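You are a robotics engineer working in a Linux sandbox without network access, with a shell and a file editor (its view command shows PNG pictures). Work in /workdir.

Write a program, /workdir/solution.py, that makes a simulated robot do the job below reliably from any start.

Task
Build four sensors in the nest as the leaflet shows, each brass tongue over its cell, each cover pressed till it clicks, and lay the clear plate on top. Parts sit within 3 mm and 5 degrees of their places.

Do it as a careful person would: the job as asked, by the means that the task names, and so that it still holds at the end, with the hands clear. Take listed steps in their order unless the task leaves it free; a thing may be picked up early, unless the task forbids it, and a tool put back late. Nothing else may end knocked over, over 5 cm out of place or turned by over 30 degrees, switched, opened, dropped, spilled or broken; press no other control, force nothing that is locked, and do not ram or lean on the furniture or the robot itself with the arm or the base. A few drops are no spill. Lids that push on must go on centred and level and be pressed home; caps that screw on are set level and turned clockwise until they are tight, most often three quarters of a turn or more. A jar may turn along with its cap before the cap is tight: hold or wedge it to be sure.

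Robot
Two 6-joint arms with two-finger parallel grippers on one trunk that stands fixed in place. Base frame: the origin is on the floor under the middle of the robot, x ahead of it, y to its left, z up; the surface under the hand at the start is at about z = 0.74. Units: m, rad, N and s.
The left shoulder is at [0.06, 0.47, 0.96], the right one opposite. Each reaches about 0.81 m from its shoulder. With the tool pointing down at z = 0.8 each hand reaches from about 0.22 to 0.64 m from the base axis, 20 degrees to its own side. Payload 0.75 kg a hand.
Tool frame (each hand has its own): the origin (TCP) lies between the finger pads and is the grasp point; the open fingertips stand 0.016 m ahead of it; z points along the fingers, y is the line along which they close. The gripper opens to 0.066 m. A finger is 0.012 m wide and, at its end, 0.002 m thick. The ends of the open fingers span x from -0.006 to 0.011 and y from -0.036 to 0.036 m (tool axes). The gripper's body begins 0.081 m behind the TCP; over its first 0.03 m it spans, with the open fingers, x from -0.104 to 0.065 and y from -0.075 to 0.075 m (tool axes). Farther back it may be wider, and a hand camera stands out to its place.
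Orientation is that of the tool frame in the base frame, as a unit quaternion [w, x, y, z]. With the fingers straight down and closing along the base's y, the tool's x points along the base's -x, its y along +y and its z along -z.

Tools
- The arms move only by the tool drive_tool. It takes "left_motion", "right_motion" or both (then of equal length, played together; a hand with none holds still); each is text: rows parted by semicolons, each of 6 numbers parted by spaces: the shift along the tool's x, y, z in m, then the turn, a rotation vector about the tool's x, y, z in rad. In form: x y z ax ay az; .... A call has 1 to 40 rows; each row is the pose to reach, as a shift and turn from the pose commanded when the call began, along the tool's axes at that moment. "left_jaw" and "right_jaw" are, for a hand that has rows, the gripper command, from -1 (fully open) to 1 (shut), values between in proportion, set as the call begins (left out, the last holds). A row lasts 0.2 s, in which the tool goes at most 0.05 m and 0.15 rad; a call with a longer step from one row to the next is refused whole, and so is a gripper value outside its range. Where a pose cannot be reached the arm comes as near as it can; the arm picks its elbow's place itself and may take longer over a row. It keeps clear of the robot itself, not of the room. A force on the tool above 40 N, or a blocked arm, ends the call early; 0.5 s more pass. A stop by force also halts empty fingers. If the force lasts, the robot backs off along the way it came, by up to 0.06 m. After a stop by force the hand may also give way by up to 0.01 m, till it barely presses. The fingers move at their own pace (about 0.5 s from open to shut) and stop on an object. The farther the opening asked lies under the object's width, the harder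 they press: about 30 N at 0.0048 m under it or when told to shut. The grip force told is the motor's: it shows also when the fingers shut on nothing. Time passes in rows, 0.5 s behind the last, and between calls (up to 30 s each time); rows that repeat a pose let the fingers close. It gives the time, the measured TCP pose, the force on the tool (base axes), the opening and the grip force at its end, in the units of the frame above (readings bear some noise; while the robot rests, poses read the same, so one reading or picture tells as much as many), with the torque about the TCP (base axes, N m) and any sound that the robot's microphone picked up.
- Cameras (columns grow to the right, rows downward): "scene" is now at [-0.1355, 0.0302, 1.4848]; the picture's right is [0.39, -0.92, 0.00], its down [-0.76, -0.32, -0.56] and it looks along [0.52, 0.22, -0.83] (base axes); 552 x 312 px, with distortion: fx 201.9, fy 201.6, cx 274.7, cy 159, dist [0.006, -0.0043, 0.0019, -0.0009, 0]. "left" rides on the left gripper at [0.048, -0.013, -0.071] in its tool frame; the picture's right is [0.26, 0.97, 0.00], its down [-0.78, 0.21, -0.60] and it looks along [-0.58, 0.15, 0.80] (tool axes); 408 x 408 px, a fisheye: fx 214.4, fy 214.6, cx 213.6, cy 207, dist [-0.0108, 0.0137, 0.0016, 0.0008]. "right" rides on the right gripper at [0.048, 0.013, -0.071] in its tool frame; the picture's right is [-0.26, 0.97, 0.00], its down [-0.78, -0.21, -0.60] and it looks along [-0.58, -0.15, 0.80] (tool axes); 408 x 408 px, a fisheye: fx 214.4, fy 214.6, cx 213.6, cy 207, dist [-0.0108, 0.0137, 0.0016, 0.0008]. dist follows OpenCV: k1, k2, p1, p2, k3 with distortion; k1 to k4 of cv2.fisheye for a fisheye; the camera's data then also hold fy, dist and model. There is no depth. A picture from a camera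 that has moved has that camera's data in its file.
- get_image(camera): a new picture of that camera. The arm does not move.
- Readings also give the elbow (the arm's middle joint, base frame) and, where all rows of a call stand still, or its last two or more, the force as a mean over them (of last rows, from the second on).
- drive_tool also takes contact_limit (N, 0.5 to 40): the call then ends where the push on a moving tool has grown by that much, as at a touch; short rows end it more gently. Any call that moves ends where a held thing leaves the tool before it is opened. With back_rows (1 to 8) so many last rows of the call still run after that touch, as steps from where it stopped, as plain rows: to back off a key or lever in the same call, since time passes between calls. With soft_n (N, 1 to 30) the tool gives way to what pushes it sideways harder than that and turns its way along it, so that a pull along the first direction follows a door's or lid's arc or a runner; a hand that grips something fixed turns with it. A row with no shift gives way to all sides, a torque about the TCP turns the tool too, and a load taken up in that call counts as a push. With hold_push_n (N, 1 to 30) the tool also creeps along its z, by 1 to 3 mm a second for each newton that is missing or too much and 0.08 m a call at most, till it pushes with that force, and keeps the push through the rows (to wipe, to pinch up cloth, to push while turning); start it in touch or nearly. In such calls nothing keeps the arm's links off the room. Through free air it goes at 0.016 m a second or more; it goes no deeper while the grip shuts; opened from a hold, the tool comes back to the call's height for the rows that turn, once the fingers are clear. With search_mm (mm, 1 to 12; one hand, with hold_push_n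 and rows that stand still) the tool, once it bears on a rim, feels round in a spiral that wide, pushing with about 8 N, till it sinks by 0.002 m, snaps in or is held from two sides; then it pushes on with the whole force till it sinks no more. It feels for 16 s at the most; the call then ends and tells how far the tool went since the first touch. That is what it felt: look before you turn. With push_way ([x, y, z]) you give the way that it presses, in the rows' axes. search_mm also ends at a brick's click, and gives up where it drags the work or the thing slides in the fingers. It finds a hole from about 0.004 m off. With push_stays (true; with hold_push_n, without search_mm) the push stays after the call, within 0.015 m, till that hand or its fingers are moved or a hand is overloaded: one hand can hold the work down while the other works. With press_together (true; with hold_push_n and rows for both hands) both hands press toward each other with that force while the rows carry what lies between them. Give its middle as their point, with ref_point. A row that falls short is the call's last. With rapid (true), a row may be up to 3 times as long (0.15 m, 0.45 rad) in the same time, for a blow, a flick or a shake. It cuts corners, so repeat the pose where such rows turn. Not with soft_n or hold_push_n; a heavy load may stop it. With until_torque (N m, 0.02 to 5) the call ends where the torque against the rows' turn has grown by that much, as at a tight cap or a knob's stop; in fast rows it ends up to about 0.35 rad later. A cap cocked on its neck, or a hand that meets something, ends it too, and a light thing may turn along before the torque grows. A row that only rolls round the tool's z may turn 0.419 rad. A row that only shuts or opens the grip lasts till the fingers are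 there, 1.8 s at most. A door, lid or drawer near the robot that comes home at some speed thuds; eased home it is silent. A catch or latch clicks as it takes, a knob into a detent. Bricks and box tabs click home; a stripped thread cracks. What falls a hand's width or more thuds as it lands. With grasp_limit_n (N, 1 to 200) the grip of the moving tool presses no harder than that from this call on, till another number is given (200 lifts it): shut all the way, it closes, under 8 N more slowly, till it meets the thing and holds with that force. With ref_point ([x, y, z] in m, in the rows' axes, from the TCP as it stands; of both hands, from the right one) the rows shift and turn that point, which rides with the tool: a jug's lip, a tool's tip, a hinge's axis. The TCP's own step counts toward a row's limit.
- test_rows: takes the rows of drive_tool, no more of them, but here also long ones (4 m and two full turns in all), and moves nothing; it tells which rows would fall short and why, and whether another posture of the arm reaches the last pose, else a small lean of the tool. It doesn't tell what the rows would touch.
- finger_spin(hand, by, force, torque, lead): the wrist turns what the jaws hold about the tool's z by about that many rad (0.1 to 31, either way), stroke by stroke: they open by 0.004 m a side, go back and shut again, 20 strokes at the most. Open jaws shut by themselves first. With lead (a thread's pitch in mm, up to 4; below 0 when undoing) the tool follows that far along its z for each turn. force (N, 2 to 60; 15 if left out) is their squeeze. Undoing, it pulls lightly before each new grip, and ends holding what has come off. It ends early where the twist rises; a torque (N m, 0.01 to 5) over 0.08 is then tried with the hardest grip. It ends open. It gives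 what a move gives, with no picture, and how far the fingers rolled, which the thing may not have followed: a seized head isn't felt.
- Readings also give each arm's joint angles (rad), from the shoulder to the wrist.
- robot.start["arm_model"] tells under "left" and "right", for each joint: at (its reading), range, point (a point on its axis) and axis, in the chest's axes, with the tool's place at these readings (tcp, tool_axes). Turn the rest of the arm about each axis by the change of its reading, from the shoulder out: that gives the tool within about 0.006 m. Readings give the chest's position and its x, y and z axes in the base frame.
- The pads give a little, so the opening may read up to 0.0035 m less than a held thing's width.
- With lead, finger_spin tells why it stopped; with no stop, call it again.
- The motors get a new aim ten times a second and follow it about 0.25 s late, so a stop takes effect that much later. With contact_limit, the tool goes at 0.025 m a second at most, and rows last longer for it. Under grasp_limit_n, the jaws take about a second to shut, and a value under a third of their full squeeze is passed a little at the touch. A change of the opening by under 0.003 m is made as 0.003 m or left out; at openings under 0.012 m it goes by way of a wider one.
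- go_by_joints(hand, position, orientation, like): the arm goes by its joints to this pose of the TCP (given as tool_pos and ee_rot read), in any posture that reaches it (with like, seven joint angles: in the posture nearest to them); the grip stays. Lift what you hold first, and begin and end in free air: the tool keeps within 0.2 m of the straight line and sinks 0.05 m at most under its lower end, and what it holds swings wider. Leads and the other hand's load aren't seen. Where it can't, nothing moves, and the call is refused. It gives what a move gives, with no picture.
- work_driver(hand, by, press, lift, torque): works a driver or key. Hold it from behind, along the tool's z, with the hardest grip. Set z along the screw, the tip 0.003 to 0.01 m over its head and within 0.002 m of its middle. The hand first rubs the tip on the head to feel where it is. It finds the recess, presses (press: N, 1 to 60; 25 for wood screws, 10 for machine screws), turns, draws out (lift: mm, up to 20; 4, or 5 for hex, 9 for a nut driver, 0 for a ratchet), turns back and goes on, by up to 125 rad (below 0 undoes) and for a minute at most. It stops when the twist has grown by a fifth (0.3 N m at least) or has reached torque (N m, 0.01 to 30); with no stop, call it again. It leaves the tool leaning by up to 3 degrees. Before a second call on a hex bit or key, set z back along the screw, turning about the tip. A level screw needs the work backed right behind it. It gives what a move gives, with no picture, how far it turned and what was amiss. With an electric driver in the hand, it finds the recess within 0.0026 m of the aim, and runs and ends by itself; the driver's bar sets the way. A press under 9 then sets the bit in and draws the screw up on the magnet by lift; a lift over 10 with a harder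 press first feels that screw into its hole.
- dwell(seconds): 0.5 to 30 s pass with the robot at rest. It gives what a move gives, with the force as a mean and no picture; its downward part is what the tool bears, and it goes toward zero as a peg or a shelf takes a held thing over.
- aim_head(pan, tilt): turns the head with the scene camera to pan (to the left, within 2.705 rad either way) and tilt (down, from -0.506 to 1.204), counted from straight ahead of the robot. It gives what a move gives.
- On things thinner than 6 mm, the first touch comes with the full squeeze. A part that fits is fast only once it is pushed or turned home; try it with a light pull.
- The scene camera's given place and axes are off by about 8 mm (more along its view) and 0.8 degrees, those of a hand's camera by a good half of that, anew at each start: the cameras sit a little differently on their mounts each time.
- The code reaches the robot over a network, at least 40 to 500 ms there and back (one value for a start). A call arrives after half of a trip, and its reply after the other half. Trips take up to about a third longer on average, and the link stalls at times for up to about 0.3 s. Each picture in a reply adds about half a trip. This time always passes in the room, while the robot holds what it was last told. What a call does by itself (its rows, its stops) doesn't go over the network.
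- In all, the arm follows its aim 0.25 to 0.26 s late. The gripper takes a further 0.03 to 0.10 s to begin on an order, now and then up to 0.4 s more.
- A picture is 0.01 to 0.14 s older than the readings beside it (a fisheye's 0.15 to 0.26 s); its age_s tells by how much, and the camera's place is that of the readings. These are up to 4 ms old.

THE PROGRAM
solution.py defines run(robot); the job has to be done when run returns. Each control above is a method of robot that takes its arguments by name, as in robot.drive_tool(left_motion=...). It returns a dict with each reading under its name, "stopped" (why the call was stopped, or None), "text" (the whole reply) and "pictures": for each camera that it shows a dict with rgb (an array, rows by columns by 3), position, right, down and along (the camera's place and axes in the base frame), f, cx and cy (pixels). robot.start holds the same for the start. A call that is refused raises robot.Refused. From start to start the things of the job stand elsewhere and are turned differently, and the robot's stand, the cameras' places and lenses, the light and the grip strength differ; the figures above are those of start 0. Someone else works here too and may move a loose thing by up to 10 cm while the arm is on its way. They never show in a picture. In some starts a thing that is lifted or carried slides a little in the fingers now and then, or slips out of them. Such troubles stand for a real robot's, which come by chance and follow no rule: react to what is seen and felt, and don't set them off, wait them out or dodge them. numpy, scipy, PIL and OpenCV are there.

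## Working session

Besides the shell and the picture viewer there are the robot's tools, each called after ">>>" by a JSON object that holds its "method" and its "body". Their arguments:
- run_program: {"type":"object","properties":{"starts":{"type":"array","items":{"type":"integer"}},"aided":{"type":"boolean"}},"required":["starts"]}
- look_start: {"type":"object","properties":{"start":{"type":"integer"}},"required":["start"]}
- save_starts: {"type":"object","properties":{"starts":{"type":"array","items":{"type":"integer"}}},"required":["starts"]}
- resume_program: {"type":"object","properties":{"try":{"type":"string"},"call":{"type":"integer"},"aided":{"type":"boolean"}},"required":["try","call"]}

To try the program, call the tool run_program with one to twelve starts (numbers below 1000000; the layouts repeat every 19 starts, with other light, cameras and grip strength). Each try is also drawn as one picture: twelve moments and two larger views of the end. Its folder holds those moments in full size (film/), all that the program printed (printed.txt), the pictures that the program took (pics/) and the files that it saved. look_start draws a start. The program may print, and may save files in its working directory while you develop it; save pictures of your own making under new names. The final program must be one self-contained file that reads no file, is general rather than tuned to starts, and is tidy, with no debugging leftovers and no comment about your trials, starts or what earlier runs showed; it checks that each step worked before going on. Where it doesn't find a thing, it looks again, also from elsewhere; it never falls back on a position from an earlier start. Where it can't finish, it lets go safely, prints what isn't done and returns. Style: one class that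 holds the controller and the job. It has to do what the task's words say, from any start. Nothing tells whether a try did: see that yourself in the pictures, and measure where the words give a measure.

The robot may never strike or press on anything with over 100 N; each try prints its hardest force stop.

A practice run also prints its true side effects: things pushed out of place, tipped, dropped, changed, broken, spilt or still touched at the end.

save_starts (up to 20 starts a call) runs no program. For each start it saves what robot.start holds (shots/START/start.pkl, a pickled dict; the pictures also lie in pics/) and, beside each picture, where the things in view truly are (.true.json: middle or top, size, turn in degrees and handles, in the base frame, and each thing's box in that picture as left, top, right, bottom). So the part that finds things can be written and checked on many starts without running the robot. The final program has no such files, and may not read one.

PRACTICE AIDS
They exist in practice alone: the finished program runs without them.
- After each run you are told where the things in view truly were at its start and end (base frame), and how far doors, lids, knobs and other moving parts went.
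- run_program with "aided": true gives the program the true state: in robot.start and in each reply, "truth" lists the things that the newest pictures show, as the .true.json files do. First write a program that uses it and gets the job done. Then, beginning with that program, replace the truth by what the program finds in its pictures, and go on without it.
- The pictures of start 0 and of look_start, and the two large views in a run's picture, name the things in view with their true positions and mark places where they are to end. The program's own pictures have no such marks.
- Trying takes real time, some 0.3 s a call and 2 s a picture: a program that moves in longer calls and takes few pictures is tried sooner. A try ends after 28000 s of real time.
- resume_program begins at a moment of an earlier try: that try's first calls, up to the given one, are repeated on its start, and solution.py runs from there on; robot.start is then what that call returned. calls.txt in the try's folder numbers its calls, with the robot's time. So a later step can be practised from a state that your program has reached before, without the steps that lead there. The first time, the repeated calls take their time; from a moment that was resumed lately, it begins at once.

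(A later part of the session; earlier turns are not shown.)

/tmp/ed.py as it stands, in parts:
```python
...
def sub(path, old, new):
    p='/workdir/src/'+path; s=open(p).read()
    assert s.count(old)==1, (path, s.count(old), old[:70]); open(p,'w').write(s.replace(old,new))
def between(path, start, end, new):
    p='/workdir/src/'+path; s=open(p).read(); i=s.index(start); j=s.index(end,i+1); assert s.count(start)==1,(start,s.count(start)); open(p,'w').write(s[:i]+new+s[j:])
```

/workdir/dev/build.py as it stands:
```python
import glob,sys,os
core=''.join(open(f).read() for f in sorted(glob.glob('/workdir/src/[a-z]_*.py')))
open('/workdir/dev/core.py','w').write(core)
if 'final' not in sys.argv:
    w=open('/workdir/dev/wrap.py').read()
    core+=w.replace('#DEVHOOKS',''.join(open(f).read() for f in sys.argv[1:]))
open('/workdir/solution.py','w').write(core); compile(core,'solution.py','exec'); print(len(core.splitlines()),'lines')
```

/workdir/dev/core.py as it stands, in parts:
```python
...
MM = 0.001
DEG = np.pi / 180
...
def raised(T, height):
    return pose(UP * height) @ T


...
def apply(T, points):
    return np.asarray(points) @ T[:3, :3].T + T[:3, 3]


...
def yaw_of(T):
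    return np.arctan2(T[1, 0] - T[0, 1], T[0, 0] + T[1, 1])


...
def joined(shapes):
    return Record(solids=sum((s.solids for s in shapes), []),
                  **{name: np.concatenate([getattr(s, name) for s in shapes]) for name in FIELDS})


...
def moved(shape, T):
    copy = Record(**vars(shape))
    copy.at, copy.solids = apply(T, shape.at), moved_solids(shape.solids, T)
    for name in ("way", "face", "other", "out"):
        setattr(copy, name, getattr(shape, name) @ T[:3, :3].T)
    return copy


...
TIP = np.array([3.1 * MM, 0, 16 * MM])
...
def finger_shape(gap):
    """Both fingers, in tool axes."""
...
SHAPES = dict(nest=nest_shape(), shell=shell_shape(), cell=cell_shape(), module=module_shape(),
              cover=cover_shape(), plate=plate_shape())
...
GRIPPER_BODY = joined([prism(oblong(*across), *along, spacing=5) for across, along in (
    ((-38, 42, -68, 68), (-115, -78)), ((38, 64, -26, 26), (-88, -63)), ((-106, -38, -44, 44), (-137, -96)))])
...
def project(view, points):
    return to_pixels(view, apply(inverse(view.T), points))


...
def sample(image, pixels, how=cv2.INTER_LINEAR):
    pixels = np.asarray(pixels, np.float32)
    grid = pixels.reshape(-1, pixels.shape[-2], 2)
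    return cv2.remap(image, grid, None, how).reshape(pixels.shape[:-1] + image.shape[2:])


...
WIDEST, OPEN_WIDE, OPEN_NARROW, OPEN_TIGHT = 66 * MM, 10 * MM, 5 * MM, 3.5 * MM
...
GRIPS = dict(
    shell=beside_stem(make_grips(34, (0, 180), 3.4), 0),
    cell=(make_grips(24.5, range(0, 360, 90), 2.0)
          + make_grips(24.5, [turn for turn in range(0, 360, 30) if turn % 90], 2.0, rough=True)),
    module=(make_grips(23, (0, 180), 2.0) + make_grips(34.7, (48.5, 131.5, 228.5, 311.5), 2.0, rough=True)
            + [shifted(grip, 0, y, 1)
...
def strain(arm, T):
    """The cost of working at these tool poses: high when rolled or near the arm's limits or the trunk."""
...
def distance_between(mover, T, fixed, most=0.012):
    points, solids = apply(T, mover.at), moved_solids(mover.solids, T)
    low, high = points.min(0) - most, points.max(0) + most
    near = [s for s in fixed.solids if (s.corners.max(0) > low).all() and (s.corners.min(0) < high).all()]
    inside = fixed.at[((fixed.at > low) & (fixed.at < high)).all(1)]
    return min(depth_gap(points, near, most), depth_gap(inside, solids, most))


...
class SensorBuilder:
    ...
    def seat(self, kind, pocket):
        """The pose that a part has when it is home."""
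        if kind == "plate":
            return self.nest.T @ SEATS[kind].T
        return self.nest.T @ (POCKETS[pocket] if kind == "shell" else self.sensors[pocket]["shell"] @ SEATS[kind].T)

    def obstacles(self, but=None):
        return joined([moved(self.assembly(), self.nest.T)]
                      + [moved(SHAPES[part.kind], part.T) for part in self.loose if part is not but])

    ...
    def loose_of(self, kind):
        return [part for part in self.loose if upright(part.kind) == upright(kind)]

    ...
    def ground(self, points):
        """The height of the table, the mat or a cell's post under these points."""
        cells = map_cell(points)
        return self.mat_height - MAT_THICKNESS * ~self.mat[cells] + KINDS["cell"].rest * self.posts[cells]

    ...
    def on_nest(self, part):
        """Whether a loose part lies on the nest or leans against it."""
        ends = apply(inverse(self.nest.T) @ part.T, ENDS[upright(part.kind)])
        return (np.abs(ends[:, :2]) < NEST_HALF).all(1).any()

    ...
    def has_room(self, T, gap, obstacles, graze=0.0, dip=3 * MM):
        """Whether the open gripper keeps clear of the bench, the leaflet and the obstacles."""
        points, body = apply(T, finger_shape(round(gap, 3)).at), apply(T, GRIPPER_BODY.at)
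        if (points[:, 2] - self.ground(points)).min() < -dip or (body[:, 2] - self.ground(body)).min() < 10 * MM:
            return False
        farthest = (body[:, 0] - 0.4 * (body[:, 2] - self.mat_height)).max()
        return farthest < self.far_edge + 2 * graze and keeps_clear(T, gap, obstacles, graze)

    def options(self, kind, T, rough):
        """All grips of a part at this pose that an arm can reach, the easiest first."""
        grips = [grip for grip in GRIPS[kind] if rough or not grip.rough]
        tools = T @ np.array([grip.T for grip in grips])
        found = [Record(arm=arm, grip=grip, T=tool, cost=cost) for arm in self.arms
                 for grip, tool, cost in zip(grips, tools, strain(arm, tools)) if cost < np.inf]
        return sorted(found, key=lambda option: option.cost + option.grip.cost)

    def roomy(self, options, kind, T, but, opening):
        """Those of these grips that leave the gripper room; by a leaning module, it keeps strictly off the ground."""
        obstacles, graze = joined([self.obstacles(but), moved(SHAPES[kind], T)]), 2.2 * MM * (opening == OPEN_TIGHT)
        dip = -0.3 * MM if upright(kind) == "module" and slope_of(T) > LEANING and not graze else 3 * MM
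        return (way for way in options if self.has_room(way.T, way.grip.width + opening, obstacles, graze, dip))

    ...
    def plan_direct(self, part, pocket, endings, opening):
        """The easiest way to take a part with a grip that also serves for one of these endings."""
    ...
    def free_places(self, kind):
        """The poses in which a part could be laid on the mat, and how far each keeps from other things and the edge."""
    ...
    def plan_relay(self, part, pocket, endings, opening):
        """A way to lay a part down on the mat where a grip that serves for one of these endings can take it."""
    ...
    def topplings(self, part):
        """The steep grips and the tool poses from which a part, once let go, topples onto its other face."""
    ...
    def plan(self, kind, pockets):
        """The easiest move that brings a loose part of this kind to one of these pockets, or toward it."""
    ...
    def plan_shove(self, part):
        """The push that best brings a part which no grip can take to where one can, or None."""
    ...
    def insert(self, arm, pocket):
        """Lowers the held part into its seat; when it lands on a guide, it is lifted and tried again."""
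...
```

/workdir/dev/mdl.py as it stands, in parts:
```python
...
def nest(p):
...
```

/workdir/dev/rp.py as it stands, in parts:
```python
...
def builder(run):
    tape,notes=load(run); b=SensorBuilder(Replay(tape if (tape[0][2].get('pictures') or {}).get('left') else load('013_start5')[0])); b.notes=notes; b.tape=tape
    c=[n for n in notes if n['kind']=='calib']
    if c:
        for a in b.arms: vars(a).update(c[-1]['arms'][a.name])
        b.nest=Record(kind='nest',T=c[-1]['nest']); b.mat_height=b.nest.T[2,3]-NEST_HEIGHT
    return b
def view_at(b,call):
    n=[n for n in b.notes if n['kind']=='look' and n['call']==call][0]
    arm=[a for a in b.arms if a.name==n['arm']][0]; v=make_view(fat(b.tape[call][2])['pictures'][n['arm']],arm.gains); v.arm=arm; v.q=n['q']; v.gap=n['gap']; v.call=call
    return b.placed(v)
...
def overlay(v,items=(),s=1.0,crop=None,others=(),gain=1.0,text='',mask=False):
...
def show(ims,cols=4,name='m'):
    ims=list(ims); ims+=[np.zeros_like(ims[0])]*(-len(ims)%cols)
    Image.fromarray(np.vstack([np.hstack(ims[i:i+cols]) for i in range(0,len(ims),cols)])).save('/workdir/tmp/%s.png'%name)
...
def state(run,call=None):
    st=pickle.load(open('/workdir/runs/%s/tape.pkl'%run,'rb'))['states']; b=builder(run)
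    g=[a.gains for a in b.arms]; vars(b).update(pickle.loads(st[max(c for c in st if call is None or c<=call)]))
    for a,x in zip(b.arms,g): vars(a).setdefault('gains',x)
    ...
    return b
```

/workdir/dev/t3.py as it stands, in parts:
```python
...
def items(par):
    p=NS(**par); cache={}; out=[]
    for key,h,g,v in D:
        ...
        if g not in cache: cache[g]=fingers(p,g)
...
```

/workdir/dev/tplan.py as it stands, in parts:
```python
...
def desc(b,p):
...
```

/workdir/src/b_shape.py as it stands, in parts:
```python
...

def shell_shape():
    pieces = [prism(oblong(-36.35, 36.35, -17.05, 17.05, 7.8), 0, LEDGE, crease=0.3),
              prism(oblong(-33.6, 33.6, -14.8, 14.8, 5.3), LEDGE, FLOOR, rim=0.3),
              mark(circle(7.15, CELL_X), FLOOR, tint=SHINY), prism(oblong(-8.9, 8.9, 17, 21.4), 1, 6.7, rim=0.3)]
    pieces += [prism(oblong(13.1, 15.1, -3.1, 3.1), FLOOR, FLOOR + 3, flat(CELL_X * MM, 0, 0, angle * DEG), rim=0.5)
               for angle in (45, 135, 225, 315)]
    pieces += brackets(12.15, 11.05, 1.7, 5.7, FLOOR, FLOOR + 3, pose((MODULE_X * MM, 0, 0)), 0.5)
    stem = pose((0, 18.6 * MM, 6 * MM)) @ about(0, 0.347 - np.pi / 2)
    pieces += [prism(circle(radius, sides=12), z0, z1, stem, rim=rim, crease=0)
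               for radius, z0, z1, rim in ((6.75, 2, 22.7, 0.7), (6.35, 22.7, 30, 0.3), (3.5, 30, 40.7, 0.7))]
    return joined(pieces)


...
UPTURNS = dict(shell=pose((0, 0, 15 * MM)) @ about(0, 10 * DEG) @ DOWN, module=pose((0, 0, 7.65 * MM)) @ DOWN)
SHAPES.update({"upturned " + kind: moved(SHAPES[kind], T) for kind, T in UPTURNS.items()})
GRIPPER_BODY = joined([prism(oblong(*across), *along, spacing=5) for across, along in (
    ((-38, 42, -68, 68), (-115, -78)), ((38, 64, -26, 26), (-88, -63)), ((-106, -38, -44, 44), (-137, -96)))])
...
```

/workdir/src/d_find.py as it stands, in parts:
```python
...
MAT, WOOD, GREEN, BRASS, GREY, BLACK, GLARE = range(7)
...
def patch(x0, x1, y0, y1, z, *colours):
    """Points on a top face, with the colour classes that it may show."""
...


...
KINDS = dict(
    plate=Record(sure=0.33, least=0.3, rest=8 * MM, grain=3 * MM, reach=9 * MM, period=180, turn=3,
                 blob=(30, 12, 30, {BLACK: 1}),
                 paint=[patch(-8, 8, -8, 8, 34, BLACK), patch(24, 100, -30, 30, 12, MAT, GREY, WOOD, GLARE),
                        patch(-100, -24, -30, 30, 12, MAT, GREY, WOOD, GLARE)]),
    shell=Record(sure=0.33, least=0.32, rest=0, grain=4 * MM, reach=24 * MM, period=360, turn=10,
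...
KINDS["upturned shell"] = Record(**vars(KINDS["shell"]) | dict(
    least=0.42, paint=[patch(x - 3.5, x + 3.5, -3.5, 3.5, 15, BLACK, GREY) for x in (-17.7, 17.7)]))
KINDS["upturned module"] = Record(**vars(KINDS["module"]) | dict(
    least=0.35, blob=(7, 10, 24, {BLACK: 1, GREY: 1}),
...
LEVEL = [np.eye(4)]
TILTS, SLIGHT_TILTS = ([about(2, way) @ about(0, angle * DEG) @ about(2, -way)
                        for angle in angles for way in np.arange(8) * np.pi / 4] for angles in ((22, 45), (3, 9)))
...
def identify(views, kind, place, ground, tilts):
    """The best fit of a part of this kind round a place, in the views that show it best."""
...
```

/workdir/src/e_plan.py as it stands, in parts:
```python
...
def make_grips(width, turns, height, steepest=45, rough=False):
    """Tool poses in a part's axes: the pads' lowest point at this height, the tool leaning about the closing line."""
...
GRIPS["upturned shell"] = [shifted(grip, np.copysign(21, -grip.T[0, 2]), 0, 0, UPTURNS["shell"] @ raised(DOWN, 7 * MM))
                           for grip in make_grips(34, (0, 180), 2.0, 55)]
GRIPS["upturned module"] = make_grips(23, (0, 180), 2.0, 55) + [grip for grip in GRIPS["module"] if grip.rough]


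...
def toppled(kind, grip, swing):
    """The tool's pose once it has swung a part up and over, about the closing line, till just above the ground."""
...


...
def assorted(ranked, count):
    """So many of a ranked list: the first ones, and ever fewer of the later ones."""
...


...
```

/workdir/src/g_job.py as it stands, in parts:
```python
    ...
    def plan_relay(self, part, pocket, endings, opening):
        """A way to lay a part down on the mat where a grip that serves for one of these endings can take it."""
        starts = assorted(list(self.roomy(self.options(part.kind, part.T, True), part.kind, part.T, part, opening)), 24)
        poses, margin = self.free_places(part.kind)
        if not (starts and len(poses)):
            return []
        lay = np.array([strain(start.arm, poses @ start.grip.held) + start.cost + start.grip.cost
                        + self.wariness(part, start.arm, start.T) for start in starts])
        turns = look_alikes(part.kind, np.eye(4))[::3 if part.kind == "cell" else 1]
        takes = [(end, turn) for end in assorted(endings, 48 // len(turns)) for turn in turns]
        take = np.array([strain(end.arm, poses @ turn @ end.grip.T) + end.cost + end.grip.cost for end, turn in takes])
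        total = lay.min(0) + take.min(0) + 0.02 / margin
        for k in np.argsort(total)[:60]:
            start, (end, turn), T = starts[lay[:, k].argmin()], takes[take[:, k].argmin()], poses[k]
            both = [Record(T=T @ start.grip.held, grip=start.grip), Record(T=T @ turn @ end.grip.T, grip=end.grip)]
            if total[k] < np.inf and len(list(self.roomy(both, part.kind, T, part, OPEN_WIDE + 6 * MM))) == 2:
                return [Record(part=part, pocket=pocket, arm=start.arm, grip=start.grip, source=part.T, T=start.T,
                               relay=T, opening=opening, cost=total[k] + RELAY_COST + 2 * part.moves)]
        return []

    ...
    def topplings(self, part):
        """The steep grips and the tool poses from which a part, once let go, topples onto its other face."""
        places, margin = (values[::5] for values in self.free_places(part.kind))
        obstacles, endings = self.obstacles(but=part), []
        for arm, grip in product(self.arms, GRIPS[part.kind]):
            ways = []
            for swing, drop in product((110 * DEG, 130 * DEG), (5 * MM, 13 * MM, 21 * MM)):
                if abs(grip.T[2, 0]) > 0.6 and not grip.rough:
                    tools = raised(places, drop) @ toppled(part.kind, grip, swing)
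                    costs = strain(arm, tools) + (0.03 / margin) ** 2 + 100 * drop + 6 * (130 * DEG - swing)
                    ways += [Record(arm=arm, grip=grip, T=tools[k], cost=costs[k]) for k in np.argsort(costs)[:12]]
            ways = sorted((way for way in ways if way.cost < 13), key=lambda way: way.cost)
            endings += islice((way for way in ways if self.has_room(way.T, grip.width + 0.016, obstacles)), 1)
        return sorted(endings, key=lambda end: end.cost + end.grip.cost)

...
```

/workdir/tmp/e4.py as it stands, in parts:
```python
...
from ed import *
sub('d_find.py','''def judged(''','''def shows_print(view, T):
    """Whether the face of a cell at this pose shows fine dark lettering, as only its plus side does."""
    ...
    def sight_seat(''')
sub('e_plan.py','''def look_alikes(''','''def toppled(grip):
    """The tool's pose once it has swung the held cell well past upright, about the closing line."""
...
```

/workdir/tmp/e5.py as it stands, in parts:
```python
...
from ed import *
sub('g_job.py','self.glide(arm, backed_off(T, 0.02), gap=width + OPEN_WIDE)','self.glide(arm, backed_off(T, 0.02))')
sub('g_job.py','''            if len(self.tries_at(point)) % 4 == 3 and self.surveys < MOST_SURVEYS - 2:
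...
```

```bash
cd /workdir; grep -v " home \| nest \| held \| shell [0-9] " runs/039_start102/log.txt | cut -c1-170 | head -70; ls runs | tail -5
```

```text
   0 SEEK shell [444.0 107.0 800.0]
   8 FOUND upturned shell [403.4 158.3 747.9] yaw -30 slope 0
  11 relocate shell 0.56 [ 0.5  0.5  0.9  4.3  6.4 -2.0]
  13 relocate shell 0.54 [ 0.1  0.0  0.2 -0.5  2.3 -0.1]
  28 DOWN? shell False xy [1.0 1.4] z [4.7 4.9 5.0 4.5] TRUE z 3.0..28.0 tilt 1 perch 0.0
  38 DOWN? shell True xy [0.4 0.8] z [2.1 3.0 2.6 2.4] TRUE z 1.0..26.0 tilt 1 perch 0.0
  47 relocate shell 0.55 [-0.1 -1.0  1.2 -5.8 -5.1 -0.3]
  49 relocate shell 0.53 [-0.1  0.1  0.1 -0.0 -3.3 -0.1]
  67 DOWN? shell True xy [0.1 0.7] z [2.6 3.0 2.9 2.7] TRUE z 2.0..27.0 tilt 0 perch 0.0
  71 SEEK shell [494.9 442.5 748.1]
  80 FOUND shell [494.3 441.5 748.6] yaw 63 slope 18
  83 relocate shell 0.56 [-0.2  0.0  0.2  3.7 -8.2 -2.5]
  85 relocate shell 0.56 [ 0.0 -0.1  0.3 -2.2  0.3 -0.8]
 101 DOWN? shell False xy [0.8 1.1] z [4.1 3.8 3.8 4.1] TRUE z 3.0..28.0 tilt 0 perch 2.5
 110 DOWN? shell True xy [0.7 0.4] z [1.2 1.1 1.2 1.1] TRUE z 0.0..25.0 tilt 0 perch 2.5
 114 RESURVEY
 145 FOUND plate [584.1 310.6 754.9] yaw 89 slope 5
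 145 FOUND upturned shell [ 511.2 -131.6  745.9] yaw 22 slope 20
 145 FOUND cover [ 512.3 -272.5  748.1] yaw 89 slope 0
 145 FOUND cover [ 585.5 -163.5  747.4] yaw 89 slope 0
 145 FOUND cover [ 583.7 -275.7  747.8] yaw 89 slope 0
 145 FOUND cover [405.2 160.6 749.8] yaw 149 slope 12
 145 FOUND module [ 386.7 -328.8  749.7] yaw 92 slope 0
 145 FOUND module [ 312.6 -217.5  750.4] yaw 111 slope 0
 145 FOUND module [ 300.8 -296.4  749.8] yaw -49 slope 0
 145 FOUND module [ 291.6 -170.6  741.0] yaw -91 slope 31
 145 FOUND cell [ 435.8 -305.3  758.0] yaw 0 slope 0
 145 FOUND cell [ 439.6 -132.2  756.8] yaw 0 slope 0
 145 FOUND cell [ 437.3 -248.3  757.9] yaw 1 slope 0
 145 FOUND cell [ 438.5 -190.1  758.1] yaw 0 slope 0
 145 PLAN upturned_shell None right    lean -40 cost 10.3 [ 511.2 -131.6  745.9] slope 20
 145 SEEK shell [ 511.2 -131.6  745.9]
 153 FOUND upturned shell [ 511.2 -132.7  746.2] yaw 23 slope 11
 153 PLAN upturned_shell None right relay   lean 0 cost 10.6 [ 511.2 -132.7  746.2] slope 11
 156 relocate upturned shell 0.52 [ -0.3  -0.7   1.3   7.9 -12.5  -1.8]
 158 MISHAP a upturned shell is not where it was gaps [65.9 44.0]
 158 SEEK upturned shell [ 511.1 -133.2  747.5]
 167 FOUND upturned shell [ 499.7 -161.1  746.5] yaw 26 slope 11
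 167 PLAN upturned_shell None right relay   lean 0 cost 10.6 [ 499.7 -161.1  746.5] slope 11
 170 relocate upturned shell 0.55 [ -0.2  -0.2   1.4   3.5 -43.0 -10.9]
 172 relocate upturned shell 0.55 [ -0.0  -0.1   0.1   8.0 -26.4   0.8]
 185 PLAN upturned_shell None right    lean -40 cost 7.1 [ 369.8 -143.1  748.4] slope 0
 185 SEEK shell [ 369.8 -143.1  748.4]
 194 FOUND upturned shell [ 365.5 -146.3  746.0] yaw -40 slope 11
 194 PLAN upturned_shell None right    lean -39 cost 6.7 [ 365.5 -146.3  746.0] slope 11
 197 relocate upturned shell 0.56 [-1.0  0.5  1.0 -5.0 -7.8 -0.8]
 199 relocate upturned shell 0.58 [ 1.0 -0.1  0.5  9.7 29.7  1.1]
 206 TURNOVER shell [ 364.2 -229.4  813.9] tool z [ -3.0 -93.8 -34.6]
 212 SEEK upturned shell [ 359.5 -260.0  792.3]
 221 FOUND upturned shell [ 360.9 -213.5  747.1] yaw 92 slope 12
 221 TURNED [([388.0, 69.0, 777.0], 0), ([478.0, 92.0, 777.0], 0), ([413.0, 177.0, 758.0], 170), ([413.0, -34.0, 777.0], 0)]
 221 PLAN upturned_shell None right    lean -45 cost 8.8 [ 360.9 -213.5  747.1] slope 12
 224 relocate upturned shell 0.69 [ 0.9 -0.1 -0.4 38.3 10.8 -0.3]
 226 relocate upturned shell 0.60 [-1.9  0.8 -0.8 35.8  8.2  2.2]
 232 TURNOVER shell [ 477.3 -159.6  815.2] tool z [ 60.8 -67.0 -42.6]
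 239 SEEK upturned shell [ 501.0 -181.2  794.5]
 248 FOUND upturned shell [ 471.6 -142.4  752.8] yaw 126 slope 7
 248 TURNED [([388.0, 69.0, 777.0], 0), ([478.0, 92.0, 777.0], 0), ([413.0, 177.0, 758.0], 170), ([413.0, -34.0, 777.0], 0)]
 248 PLAN upturned_shell None right relay   lean -5 cost 11.2 [ 471.6 -142.4  752.8] slope 7
 251 relocate upturned shell 0.62 [ -0.6   0.6   1.6  -2.7 -16.5  -6.2]
 253 relocate upturned shell 0.60 [-0.3  0.2  0.2 24.7  7.7  1.9]
 268 PLAN upturned_shell None left    lean -40 cost 5.5 [ 360.1 -180.8  748.4] slope 0
 268 SEEK shell [ 360.1 -180.8  748.4]
 277 FOUND upturned shell [ 361.8 -180.0  745.8] yaw -59 slope 1
 277 PLAN upturned_shell None left    lean -40 cost 5.7 [ 361.8 -180.0  745.8] slope 1
 282 relocate upturned shell 0.48 [ 1.9  2.1  0.5 31.2  4.7  2.1]
 284 relocate upturned shell 0.56 [  -0.8   -2.2    0.4 -150.1  -13.8   -2.3]
 291 TURNOVER shell [434.2 289.4 813.9] tool z [ -3.0  93.8 -34.6]
 298 SEEK upturned shell [431.5 319.3 794.2]
 308 FOUND upturned shell [427.8 277.9 745.2] yaw -91 slope 10
035_start112
035_start96
035_start98
035_start99
039_start102
```

```bash
cd /workdir; cat > tmp/t.py <<'EOF'
import sys; sys.path.insert(0,'/workdir/dev')
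from rp import *
b=builder('039_start102'); ims=[]
for c in (194,221,248,308,b.tape.__len__()-1):
    while not b.tape[c][2].get('truth'): c-=1
    print(c,[(t['centre'],t['tilt']) for t in b.tape[c][2]['truth'] if 'cover' in t['name']])
L=[n['call'] for n in b.notes if n['kind']=='look']
for lo,hi,P in ((186,194,(.3655,-.146,.755)),(213,221,(.361,-.2135,.755)),(1,8,(.403,.158,.755))):
    for c in L:
        if lo<=c<=hi: ims.append(overlay(view_at(b,c),[],125/75,(P,75),text=str(c)))
show(ims,4)
EOF
python3 tmp/t.py; cat dev/twhy.py; grep "PLAN\|TURN" runs/039_start102/log.txt | cut -c1-120 | head -5
```

```text
194 [([0.368, -0.144, 0.757], 0), ([0.514, -0.273, 0.757], 0)]
221 [([0.359, -0.214, 0.757], 180), ([0.514, -0.273, 0.757], 0)]
248 [([0.473, -0.144, 0.764], 15), ([0.514, -0.273, 0.757], 0)]
308 [([0.429, 0.278, 0.757], 180), ([0.514, -0.273, 0.757], 0)]
446 [([0.488, 0.296, 0.757], 0), ([0.514, -0.273, 0.757], 0)]
"""python3 dev/twhy.py RUN:CALL : why grips are refused"""
import sys,collections; sys.path.insert(0,'/workdir/dev')
from rp import *
for a in sys.argv[1:]:
    run,c=a.split(':'); b=state(run,int(c)); kind=b.steps_left()[0][0]
    for part in b.loose:
        if part.kind!=kind: continue
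        ob=b.obstacles(); C=collections.Counter(); over=[]
        for o in b.options(kind,part.T,True):
            gap=o.grip.width+OPEN_NARROW; T=o.T
            points, body = apply(T, finger_shape(round(gap, 3)).at), apply(T, GRIPPER_BODY.at)
            floor = [b.mat_height - MAT_THICKNESS * ~b.mat[map_cell(p)] for p in (points, body)]
            x=(body[:, 0] - 0.4 * (body[:, 2] - b.mat_height)).max()-b.far_edge; over.append(x)
            why=('ffloor',)*bool((points[:, 2] - floor[0]).min() < -3 * MM)+('bfloor',)*bool((body[:, 2] - floor[1]).min() < 10 * MM)+('leaflet',)*bool(x>0)+('obst',)*(not keeps_clear(T,gap,ob))
            C[why]+=1
        print(a,kind,part.T[:3,3],'yaw %d'%(yaw_of(part.T)/DEG),'far edge %.3f'%b.far_edge,dict(C),'min over %.3f'%min(over,default=9))
   8 PLAN shell 3 left    lean -4 cost 0.3 [345.0 249.9 748.9] slope 0
  42 PLAN shell 2 left    lean -4 cost 0.4 [365.6 351.9 748.6] slope 0
  71 PLAN shell 1 left    lean -14 cost 0.7 [494.9 442.5 748.1] slope 17
  80 PLAN shell 1 left    lean -14 cost 0.7 [494.3 441.5 748.6] slope 18
 145 PLAN upturned_shell None right    lean -40 cost 10.3 [ 511.2 -131.6  745.9] slope 20
```

View /workdir/tmp/m.png

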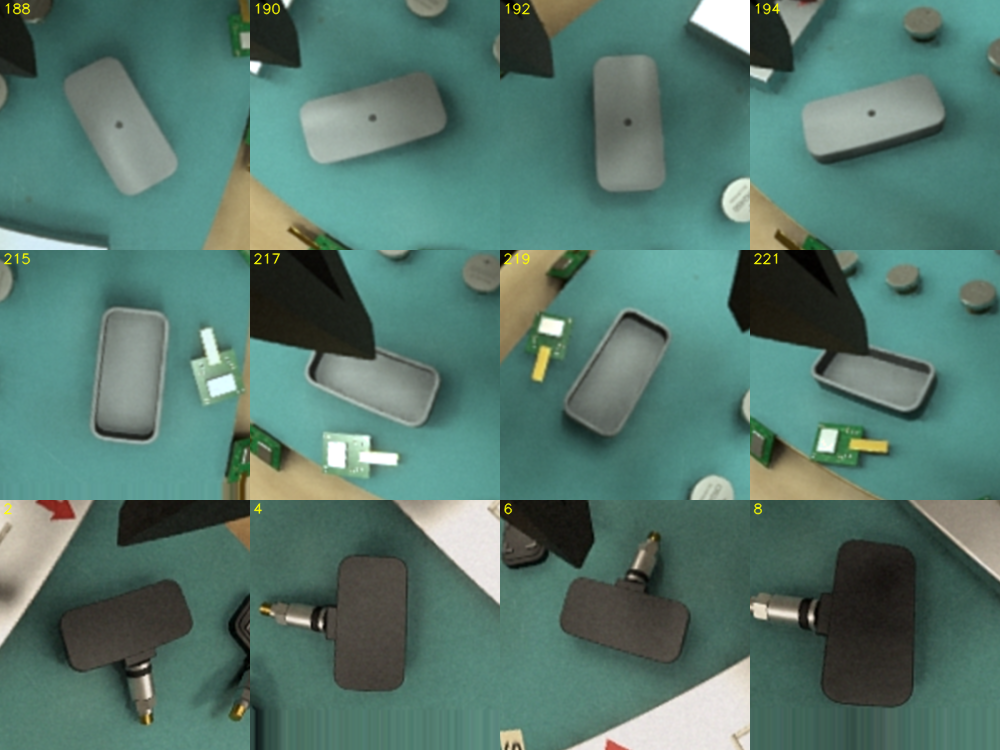

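```bash
cd /workdir; python3 dev/build.py dev/hooks.py; cat > tmp/t.py <<'EOF'
import sys,collections; sys.path.insert(0,'/workdir/dev')
from rp import *
b=state('039_start102',114); part=b.loose_of('shell')[0]; print(part.kind,part.T[:3,3],yaw_of(part.T)/DEG,b.on_nest(part))
E=b.topplings(part); print(len(E), collections.Counter(e.arm.name for e in E))
O=b.options(part.kind,part.T,True); print(len(O),[len(list(b.roomy(O,part.kind,part.T,part,o))) for o in (OPEN_WIDE,OPEN_NARROW,OPEN_TIGHT)])
ob=joined([b.obstacles(part)]); own=moved(SHAPES[part.kind],part.T)
for o in O[:12]:
    F=finger_shape(.039); pts=apply(o.T,F.at)
    print(o.arm.name,'lean %d'%(np.arcsin(o.grip.T[2,0])/DEG),apply(o.grip.T,TIP)*1e3,'floor %.1f others %.1f own %.1f body %.1f'%((pts[:,2]-b.ground(pts)).min()*1e3,distance_between(F,o.T,ob)*1e3,distance_between(F,o.T,own)*1e3,distance_between(GRIPPER_BODY,o.T,ob)*1e3))
print(b.plan_shove(part))
print([ (np.round(distance_between(SHAPES[part.kind],part.T,moved(SHAPES['shell'],b.seat('shell',k)),.05)*1e3)) for k in range(4) if 'shell' in b.sensors[k]],distance_between(SHAPES[part.kind],part.T,moved(SHAPES['nest'],b.nest.T),.05))
show([overlay(view_at(b,113),[(SHAPES[part.kind],part.T)],2)],1)
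EOF
python3 tmp/t.py
```

```text
2167 lines
upturned shell [0.4034 0.1583 0.7479] -30.577341099093847 False
29 Counter({'right': 15, 'left': 14})
27 [27, 27, 27]
left lean 9 [18.9374  0.7993 10.4671] floor 5.7 others 6.2 own 2.4 body 12.0
left lean 4 [19.9568  0.8335 10.2731] floor 5.8 others 6.9 own 2.4 body 12.0
left lean 14 [17.9655  0.7662 10.6549] floor 5.5 others 5.6 own 2.4 body 12.0
left lean 0 [-21.       0.8682  10.076 ] floor 6.2 others 12.0 own 2.4 body 12.0
left lean 19 [17.0638  0.7347 10.8333] floor 5.2 others 4.8 own 2.4 body 12.0
left lean -4 [-19.9568   0.8335  10.2731] floor 6.1 others 12.0 own 2.4 body 12.0
left lean 14 [-17.9655   0.7662  10.6549] floor 5.8 others 12.0 own 2.4 body 12.0
left lean 9 [-18.9374   0.7993  10.4671] floor 6.0 others 12.0 own 2.4 body 12.0
left lean -9 [-18.9374   0.7993  10.4671] floor 6.0 others 12.0 own 2.4 body 12.0
left lean 4 [-19.9568   0.8335  10.2731] floor 6.1 others 12.0 own 2.4 body 12.0
left lean 24 [16.6497  0.7054 10.9995] floor 5.0 others 4.0 own 2.4 body 10.9
left lean -14 [-17.9655   0.7662  10.6549] floor 5.8 others 12.0 own 2.4 body 12.0
namespace(part=namespace(kind='upturned shell', T=array([[ 0.8609,  0.5087,  0.0074,  0.4034],
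       [-0.5087,  0.8609, -0.001 ,  0.1583],
       [-0.0069, -0.0029,  1.    ,  0.7479],
       [ 0.    ,  0.    ,  0.    ,  1.    ]]), moves=0, misfit=False, studied=-2, overturned=True, face_up=True), arm=namespace(name='left', side=-1, shoulder=array([0.06, 0.47, 0.96]), offset=array([ 0.0072, -0.0014,  0.0089, -0.0154, -0.0272, -0.015 ]), command=array([[ 0.9318,  0.256 ,  0.2573,  0.3858],
       [ 0.2627, -0.9648,  0.0085, -0.0263],
       [ 0.2504,  0.0597, -0.9663,  0.85  ],
       [ 0.    ,  0.    ,  0.    ,  1.    ]]), goal=array([ 1.0707,  0.9481,  0.866 , -0.2543,  1.2508, -1.7623]), way=array([ 0.8119, -1.    , -1.    ,  1.    ,  1.    , -1.    ]), adrift=False, held=None, parked=False, mount=array([[ 0.2588, -0.7824, -0.5665,  0.0475],
       [ 0.9658,  0.2023,  0.1619, -0.0101],
       [-0.012 , -0.5891,  0.808 , -0.0628],
       [ 0.    ,  0.    ,  0.    ,  1.    ]]), seen_mount=array([[ 0.2581, -0.7829, -0.566 ,  0.0474],
       [ 0.966 ,  0.2025,  0.1604, -0.0099],
       [-0.011 , -0.5882,  0.8086, -0.0629],
       [ 0.    ,  0.    ,  0.    ,  1.    ]]), mount_cov=array([[ 0.,  0., -0.,  0.,  0.,  0.],
       [ 0.,  0., -0.,  0.,  0.,  0.],
       [-0., -0.,  0., -0.,  0., -0.],
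       [ 0.,  0., -0.,  0., -0.,  0.],
       [ 0.,  0.,  0., -0.,  0., -0.],
       [ 0.,  0., -0.,  0., -0.,  0.]]), gains=(1, 1, 1)), T=array([[-0.7484,  0.659 ,  0.0751,  0.4462],
       [ 0.6557,  0.7522, -0.0658,  0.1316],
       [-0.0998,  0.    , -0.995 ,  0.7681],
       [ 0.    ,  0.    ,  0.    ,  1.    ]]), way=array([-0.0344,  0.0203, -0.    ]), after=array([[ 0.8609,  0.5087,  0.0074,  0.3689],
       [-0.5087,  0.861 , -0.001 ,  0.1786],
       [-0.0069, -0.0029,  1.    ,  0.7482],
       [ 0.    ,  0.    ,  0.    ,  1.    ]]))
[np.float64(50.0), np.float64(31.0), np.float64(33.0)] 0.016843882772550278Traceback (most recent call last):
  File "/workdir/tmp/t.py", line 12, in <module>
    show([overlay(view_at(b,113),[(SHAPES[part.kind],part.T)],2)],1)
                  ~~~~~~~^^^^^^^
  File "/workdir/dev/rp.py", line 26, in view_at
    n=[n for n in b.notes if n['kind']=='look' and n['call']==call][0]
      ~~~~~~~~~~~~~~~~~~~~~~~~~~~~~~~~~~~~~~~~~~~~~~~~~~~~~~~~~~~~~^^^
IndexError: list index out of range
```

View /workdir/runs/039_start102/film.png

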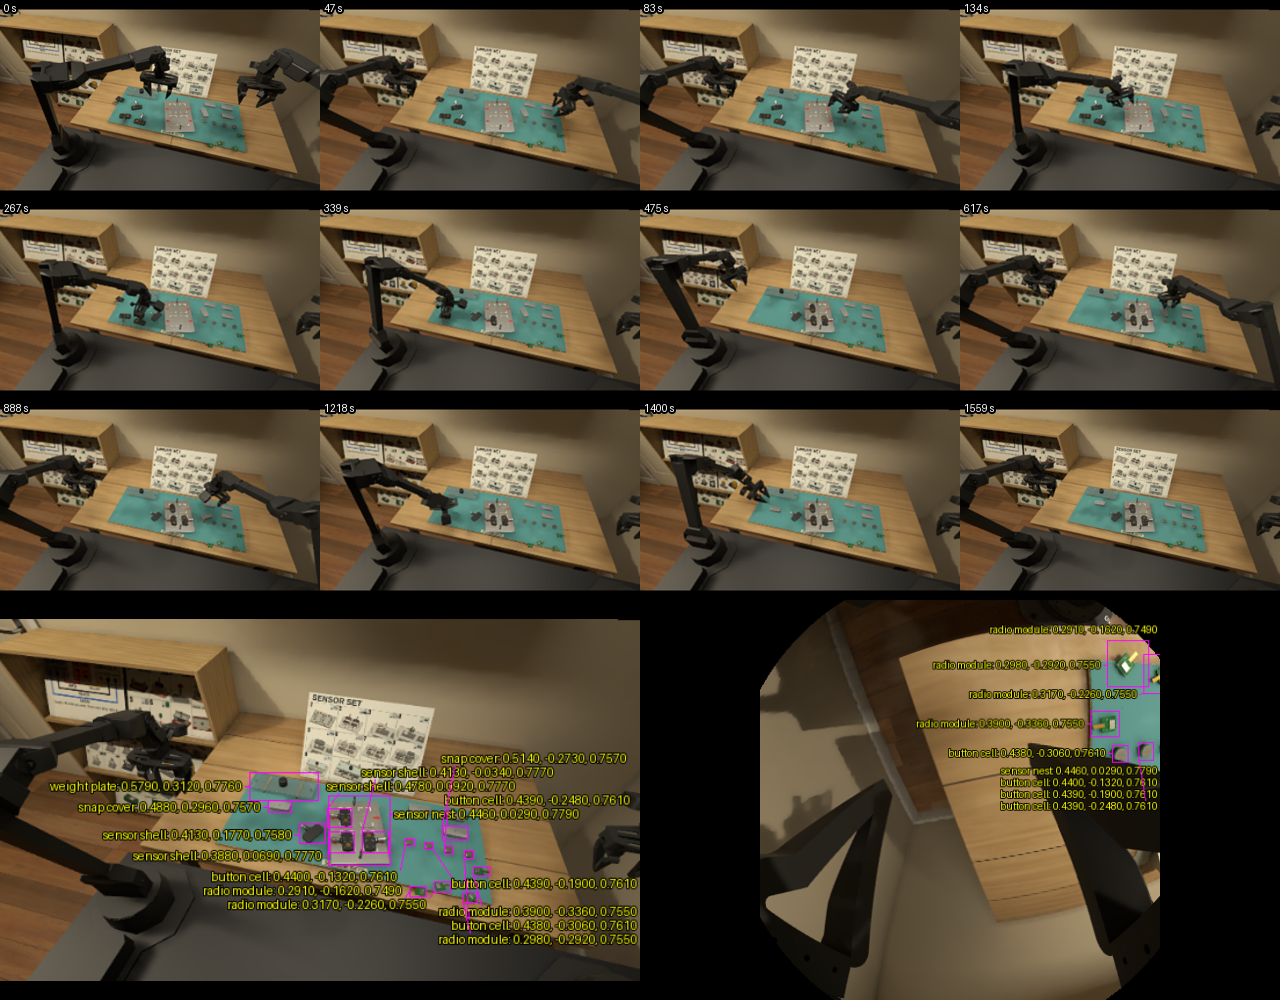

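```bash
cd /workdir; grep -n "" runs/039_start102/log.txt | sed -n '/^[0-9]*: 110 DOWN/,/RESURVEY/p' | cut -c1-140; cat > tmp/t.py <<'EOF'
import sys,collections; sys.path.insert(0,'/workdir/dev')
from tplan import *
b=state('039_start102',114); part=b.loose_of('shell')[0]
E=b.topplings(part)
print(desc(b,b.plan('shell',[0])))
print(b.plan_direct(part,None,E,OPEN_WIDE), b.plan_relay(part,None,E,OPEN_WIDE))
P,m=b.free_places(part.kind); print(len(P))
for e in E: print(e.arm.name,'lean %d'%(np.arcsin(e.grip.T[2,0])/DEG),'%.1f'%e.cost, 'best take %.1f'%strain(e.arm,P@e.grip.T).min(), 'room',[len(list(b.roomy([Record(T=P[0]@e.grip.T,grip=e.grip)],part.kind,P[0],part,o))) for o in (.016,.01,.005)])
EOF
python3 tmp/t.py | cut -c1-150
```

```text
58: 110 DOWN? shell True xy [0.7 0.4] z [1.2 1.1 1.2 1.1] TRUE z 0.0..25.0 tilt 0 perch 2.5
59: 114 nest 0.52 931 [-0.3 -0.1 -0.1 -0.8  4.6  0.1]
60: 114 LAID shell 1 views 1 score 0.49 excess 0.25 [-0.6 -0.3  0.3  1.8  6.4 -0.6] TRUE z 0.0..24.0 tilt 0
61: 114 shell 1 0.48 328 [-0.6 -0.3 -2.0]
62: 114 RESURVEY
NONE
[] []
5697
left lean 48 2.2 best take 0.2 room [0, 0, 0]
left lean 39 3.1 best take 0.2 room [0, 0, 0]
left lean 39 3.2 best take 0.2 room [0, 1, 1]
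left lean 53 1.9 best take 0.2 room [0, 0, 0]
left lean 53 1.9 best take 0.2 room [0, 0, 0]
left lean 44 3.1 best take 0.2 room [0, 0, 0]
left lean 44 3.2 best take 0.2 room [0, 1, 1]
left lean 48 2.7 best take 0.2 room [0, 0, 0]
right lean 39 4.5 best take 0.2 room [0, 0, 0]
right lean 53 3.3 best take 0.2 room [0, 0, 0]
right lean 39 4.8 best take 0.2 room [0, 1, 1]
right lean 44 4.4 best take 0.2 room [0, 0, 0]
right lean 53 3.6 best take 0.2 room [0, 0, 0]
right lean 44 4.8 best take 0.2 room [0, 1, 1]
right lean 48 4.3 best take 0.2 room [0, 0, 0]
right lean 48 4.4 best take 0.2 room [0, 0, 0]
left lean -44 2.9 best take 0.3 room [0, 0, 0]
right lean -39 6.8 best take 0.3 room [0, 1, 1]
left lean -44 3.6 best take 0.3 room [0, 1, 1]
right lean -44 5.5 best take 0.4 room [0, 1, 1]
right lean -44 5.8 best take 0.4 room [0, 0, 0]
left lean -48 2.8 best take 0.4 room [0, 0, 0]
left lean -48 2.8 best take 0.4 room [0, 0, 0]
right lean -48 4.9 best take 0.4 room [0, 0, 0]
right lean -48 5.1 best take 0.4 room [0, 0, 0]
left lean -53 2.8 best take 0.4 room [0, 0, 0]
left lean -53 2.8 best take 0.4 room [0, 0, 0]
right lean -53 4.1 best take 0.4 room [0, 0, 0]
right lean -53 4.3 best take 0.4 room [0, 0, 0]
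```

```bash
cd /workdir; cat > tmp/t.py <<'EOF'
import sys,collections; sys.path.insert(0,'/workdir/dev')
from tplan import *
b=state('039_start102',114); part=b.loose_of('shell')[0]
P,m=b.free_places(part.kind); T=P[m.argmax()]; own=moved(SHAPES[part.kind],T); ob=b.obstacles(part)
for g in GRIPS[part.kind][:23]:
    S=T@g.T; F=finger_shape(.05); pts=apply(S,F.at); B=apply(S,GRIPPER_BODY.at)
    print('lean %d'%(np.arcsin(g.T[2,0])/DEG),'floor %.1f body %.1f own %.1f others %.1f %.1f'%((pts[:,2]-b.ground(pts)).min()*1e3,(B[:,2]-b.ground(B)).min()*1e3,distance_between(F,S,own)*1e3,distance_between(F,S,ob)*1e3,distance_between(GRIPPER_BODY,S,ob)*1e3),[b.has_room(S,.034+o,joined([ob,own])) for o in (.016,.01)])
EOF
python3 tmp/t.py | cut -c1-150
```

```text
lean 53 floor 4.4 body -19.3 own 6.8 others 12.0 -20.5 [False, False]
lean 48 floor 4.4 body -6.2 own 6.1 others 12.0 -20.4 [False, False]
lean 44 floor 4.5 body 6.9 own 5.1 others 12.0 -19.6 [False, False]
lean 39 floor 4.5 body 20.0 own 4.5 others 12.0 -10.5 [False, False]
lean 34 floor 4.5 body 33.0 own 3.6 others 12.0 -1.5 [False, False]
lean 29 floor 4.5 body 45.7 own 3.5 others 12.0 8.2 [True, True]
lean 24 floor 4.7 body 58.3 own 3.4 others 12.0 12.0 [True, True]
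lean 19 floor 4.9 body 70.5 own 3.5 others 12.0 12.0 [True, True]
lean 14 floor 5.2 body 78.2 own 4.3 others 12.0 12.0 [True, True]
lean 9 floor 5.4 body 83.2 own 5.2 others 12.0 12.0 [True, True]
lean 4 floor 5.5 body 86.5 own 5.4 others 12.0 12.0 [True, True]
lean 0 floor 5.7 body 83.4 own 4.5 others 12.0 12.0 [True, True]
lean -4 floor 5.5 body 78.3 own 4.6 others 12.0 12.0 [True, True]
lean -9 floor 5.4 body 72.6 own 4.3 others 12.0 12.0 [True, True]
lean -14 floor 5.2 body 66.2 own 4.2 others 12.0 12.0 [True, True]
lean -19 floor 4.9 body 59.4 own 3.7 others 12.0 12.0 [True, True]
lean -24 floor 4.7 body 52.1 own 3.4 others 12.0 12.0 [True, True]
lean -29 floor 4.5 body 44.5 own 3.7 others 12.0 12.0 [True, True]
lean -34 floor 4.5 body 36.8 own 3.9 others 12.0 12.0 [True, True]
lean -39 floor 4.5 body 28.8 own 4.5 others 12.0 12.0 [True, True]
lean -44 floor 4.5 body 22.0 own 5.1 others 12.0 12.0 [True, True]
lean -48 floor 4.4 body 17.9 own 6.1 others 12.0 12.0 [True, True]
lean -53 floor 4.4 body 9.9 own 6.8 others 12.0 12.0 [False, False]
```

```bash
cd /workdir; cat > tmp/e.py <<'EOF'
import sys; sys.path.insert(0,'/workdir/dev')
from ed import *
between('g_job.py','''        obstacles, endings = self.obstacles(but=part), []
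        for arm, grip in product(self.arms, GRIPS[part.kind]):''','''            ways = sorted((way for way in ways if way.cost''','''        obstacles, endings = self.obstacles(but=part), []
        steep = [grip for grip in GRIPS[part.kind] if abs(grip.T[2, 0]) > 0.45 and not grip.rough
                 and apply(grip.T, GRIPPER_BODY.at)[:, 2].min() > 0.016]
        for arm, grip in product(self.arms, steep):
            ways = []
            for swing, drop in product((110 * DEG, 130 * DEG), (5 * MM, 13 * MM, 21 * MM)):
                tools = raised(places, drop) @ toppled(part.kind, grip, swing)
                costs = strain(arm, tools) + (0.03 / margin) ** 2 + 100 * drop + 4 * (130 * DEG - swing)
                ways += [Record(arm=arm, grip=grip, T=tools[k], cost=costs[k]) for k in np.argsort(costs)[:12]]
''')
sub('g_job.py','''        for k in np.argsort(total)[:60]:
''','''        for k in assorted([k for k in np.argsort(total) if total[k] < np.inf], 150):
''')
sub('g_job.py','''if total[k] < np.inf and len(list(self.roomy(both''','''if len(list(self.roomy(both''')
sub('e_plan.py','make_grips(34, (0, 180), 2.0, 55)]','make_grips(34, (0, 180), 2.0)]')
sub('e_plan.py','''GRIPS["upturned module"] = make_grips(23, (0, 180), 2.0, 55) + [grip for grip in GRIPS["module"] if grip.rough]
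''','''GRIPS["upturned module"] = GRIPS["module"]
''')
sub('b_shape.py','''SHAPES.update({"upturned " + kind: moved(SHAPES[kind], T) for kind, T in UPTURNS.items()})
''','''SHAPES["upturned shell"] = moved(shell_shape(stem_weight=3), UPTURNS["shell"])
SHAPES["upturned module"] = moved(SHAPES["module"], UPTURNS["module"])
''')
sub('b_shape.py','def shell_shape():','def shell_shape(stem_weight=1):')
sub('b_shape.py','stem, rim=rim, crease=0)','stem, rim=rim * stem_weight, crease=0)')
sub('d_find.py','''    least=0.42, paint=[patch(x - 3.5, x + 3.5, -3.5, 3.5, 15, BLACK, GREY) for x in (-17.7, 17.7)]))
''','''    least=0.38, paint=[patch(14, 21, -3.5, 3.5, 15, BLACK, GREY), patch(-3, 3, 28, 44, 14, BLACK, GREY, GLARE),
                       patch(-1, 1, 52, 57, 8, BRASS, WOOD, GLARE)]))
''')
EOF
python3 tmp/e.py; python3 dev/build.py dev/hooks.py; python3 dev/tplan.py 039_start102:114
cat > tmp/t.py <<'EOF'
import sys,collections; sys.path.insert(0,'/workdir/dev')
from tplan import *
b=state('039_start102',114); L=[n['call'] for n in b.notes if n['kind']=='look']; k='upturned shell'
for nm,lo,hi,P in (('cover',186,194,(.3655,-.146)),('up cover',213,221,(.361,-.2135)),('up shell',1,8,(.403,.158)),('survey up shell',115,145,(.403,.158)),('survey cover',115,145,(.511,-.132)),('survey cover',115,145,(.585,-.163)),('shell',1,8,(.345,.25)),('shell',72,80,(.494,.441))):
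    V=[view_at(b,c) for c in L if lo<=c<=hi]; out=[]
    for kk in (k,'shell','cover'):
        for t in (LEVEL,TILTS):
            r=identify(V,kk,np.r_[P,b.mat_height+.008],b.mat_height,t); out.append('%.2f'%r.score)
            if kk==k and t is LEVEL: pm=[np.isin(np.concatenate([sample(v.colours,project(v,apply(r.T,p)),0) for v in V]),c).mean() for p,c in KINDS[k].paint]
    print(nm,out,np.round(pm,2))
b=builder('032_start63'); L=[n['call'] for n in b.notes if n['kind']=='look']; V=[view_at(b,c) for c in L if 1169<c<1182]; print(len(V))
for kk in (k,'shell','cover'): print([ '%.2f'%identify(V,kk,np.r_[.51,.355,b.mat_height+.008],b.mat_height,t).score for t in (LEVEL,TILTS)])
EOF
python3 tmp/t.py
```

```text
2170 lines
039_start102:114 upturned shell pNone left  turn 177 lean 29 cost 8.0 at [403. 158. 748.] minx 0.215 2.5s hard 1.0
cover ['0.21', '0.23', '0.22', '0.22', '0.77', '0.77'] [1. 0. 0.]
up cover ['0.29', '0.31', '0.27', '0.27', '0.63', '0.61'] [1.   0.48 0.3 ]
up shell ['0.42', '0.42', '0.17', '0.18', '0.50', '0.53'] [1.   1.   0.49]
survey up shell ['0.41', '0.41', '0.18', '0.19', '0.44', '0.54'] [0.29 0.42 0.12]
survey cover ['0.21', '0.26', '0.20', '0.22', '0.72', '0.72'] [0.43 0.   0.  ]
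survey cover ['0.34', '0.35', '0.21', '0.23', '0.72', '0.72'] [0.63 0.4  0.29]
shell ['0.25', '0.10', '0.54', '0.54', '0.45', '0.43'] [0.5  0.41 0.  ]
shell ['0.26', '0.39', '0.31', '0.53', '0.33', '0.41'] [1.   0.99 0.47]
5
['0.41', '0.44']
['0.18', '0.20']
['0.55', '0.59']
```

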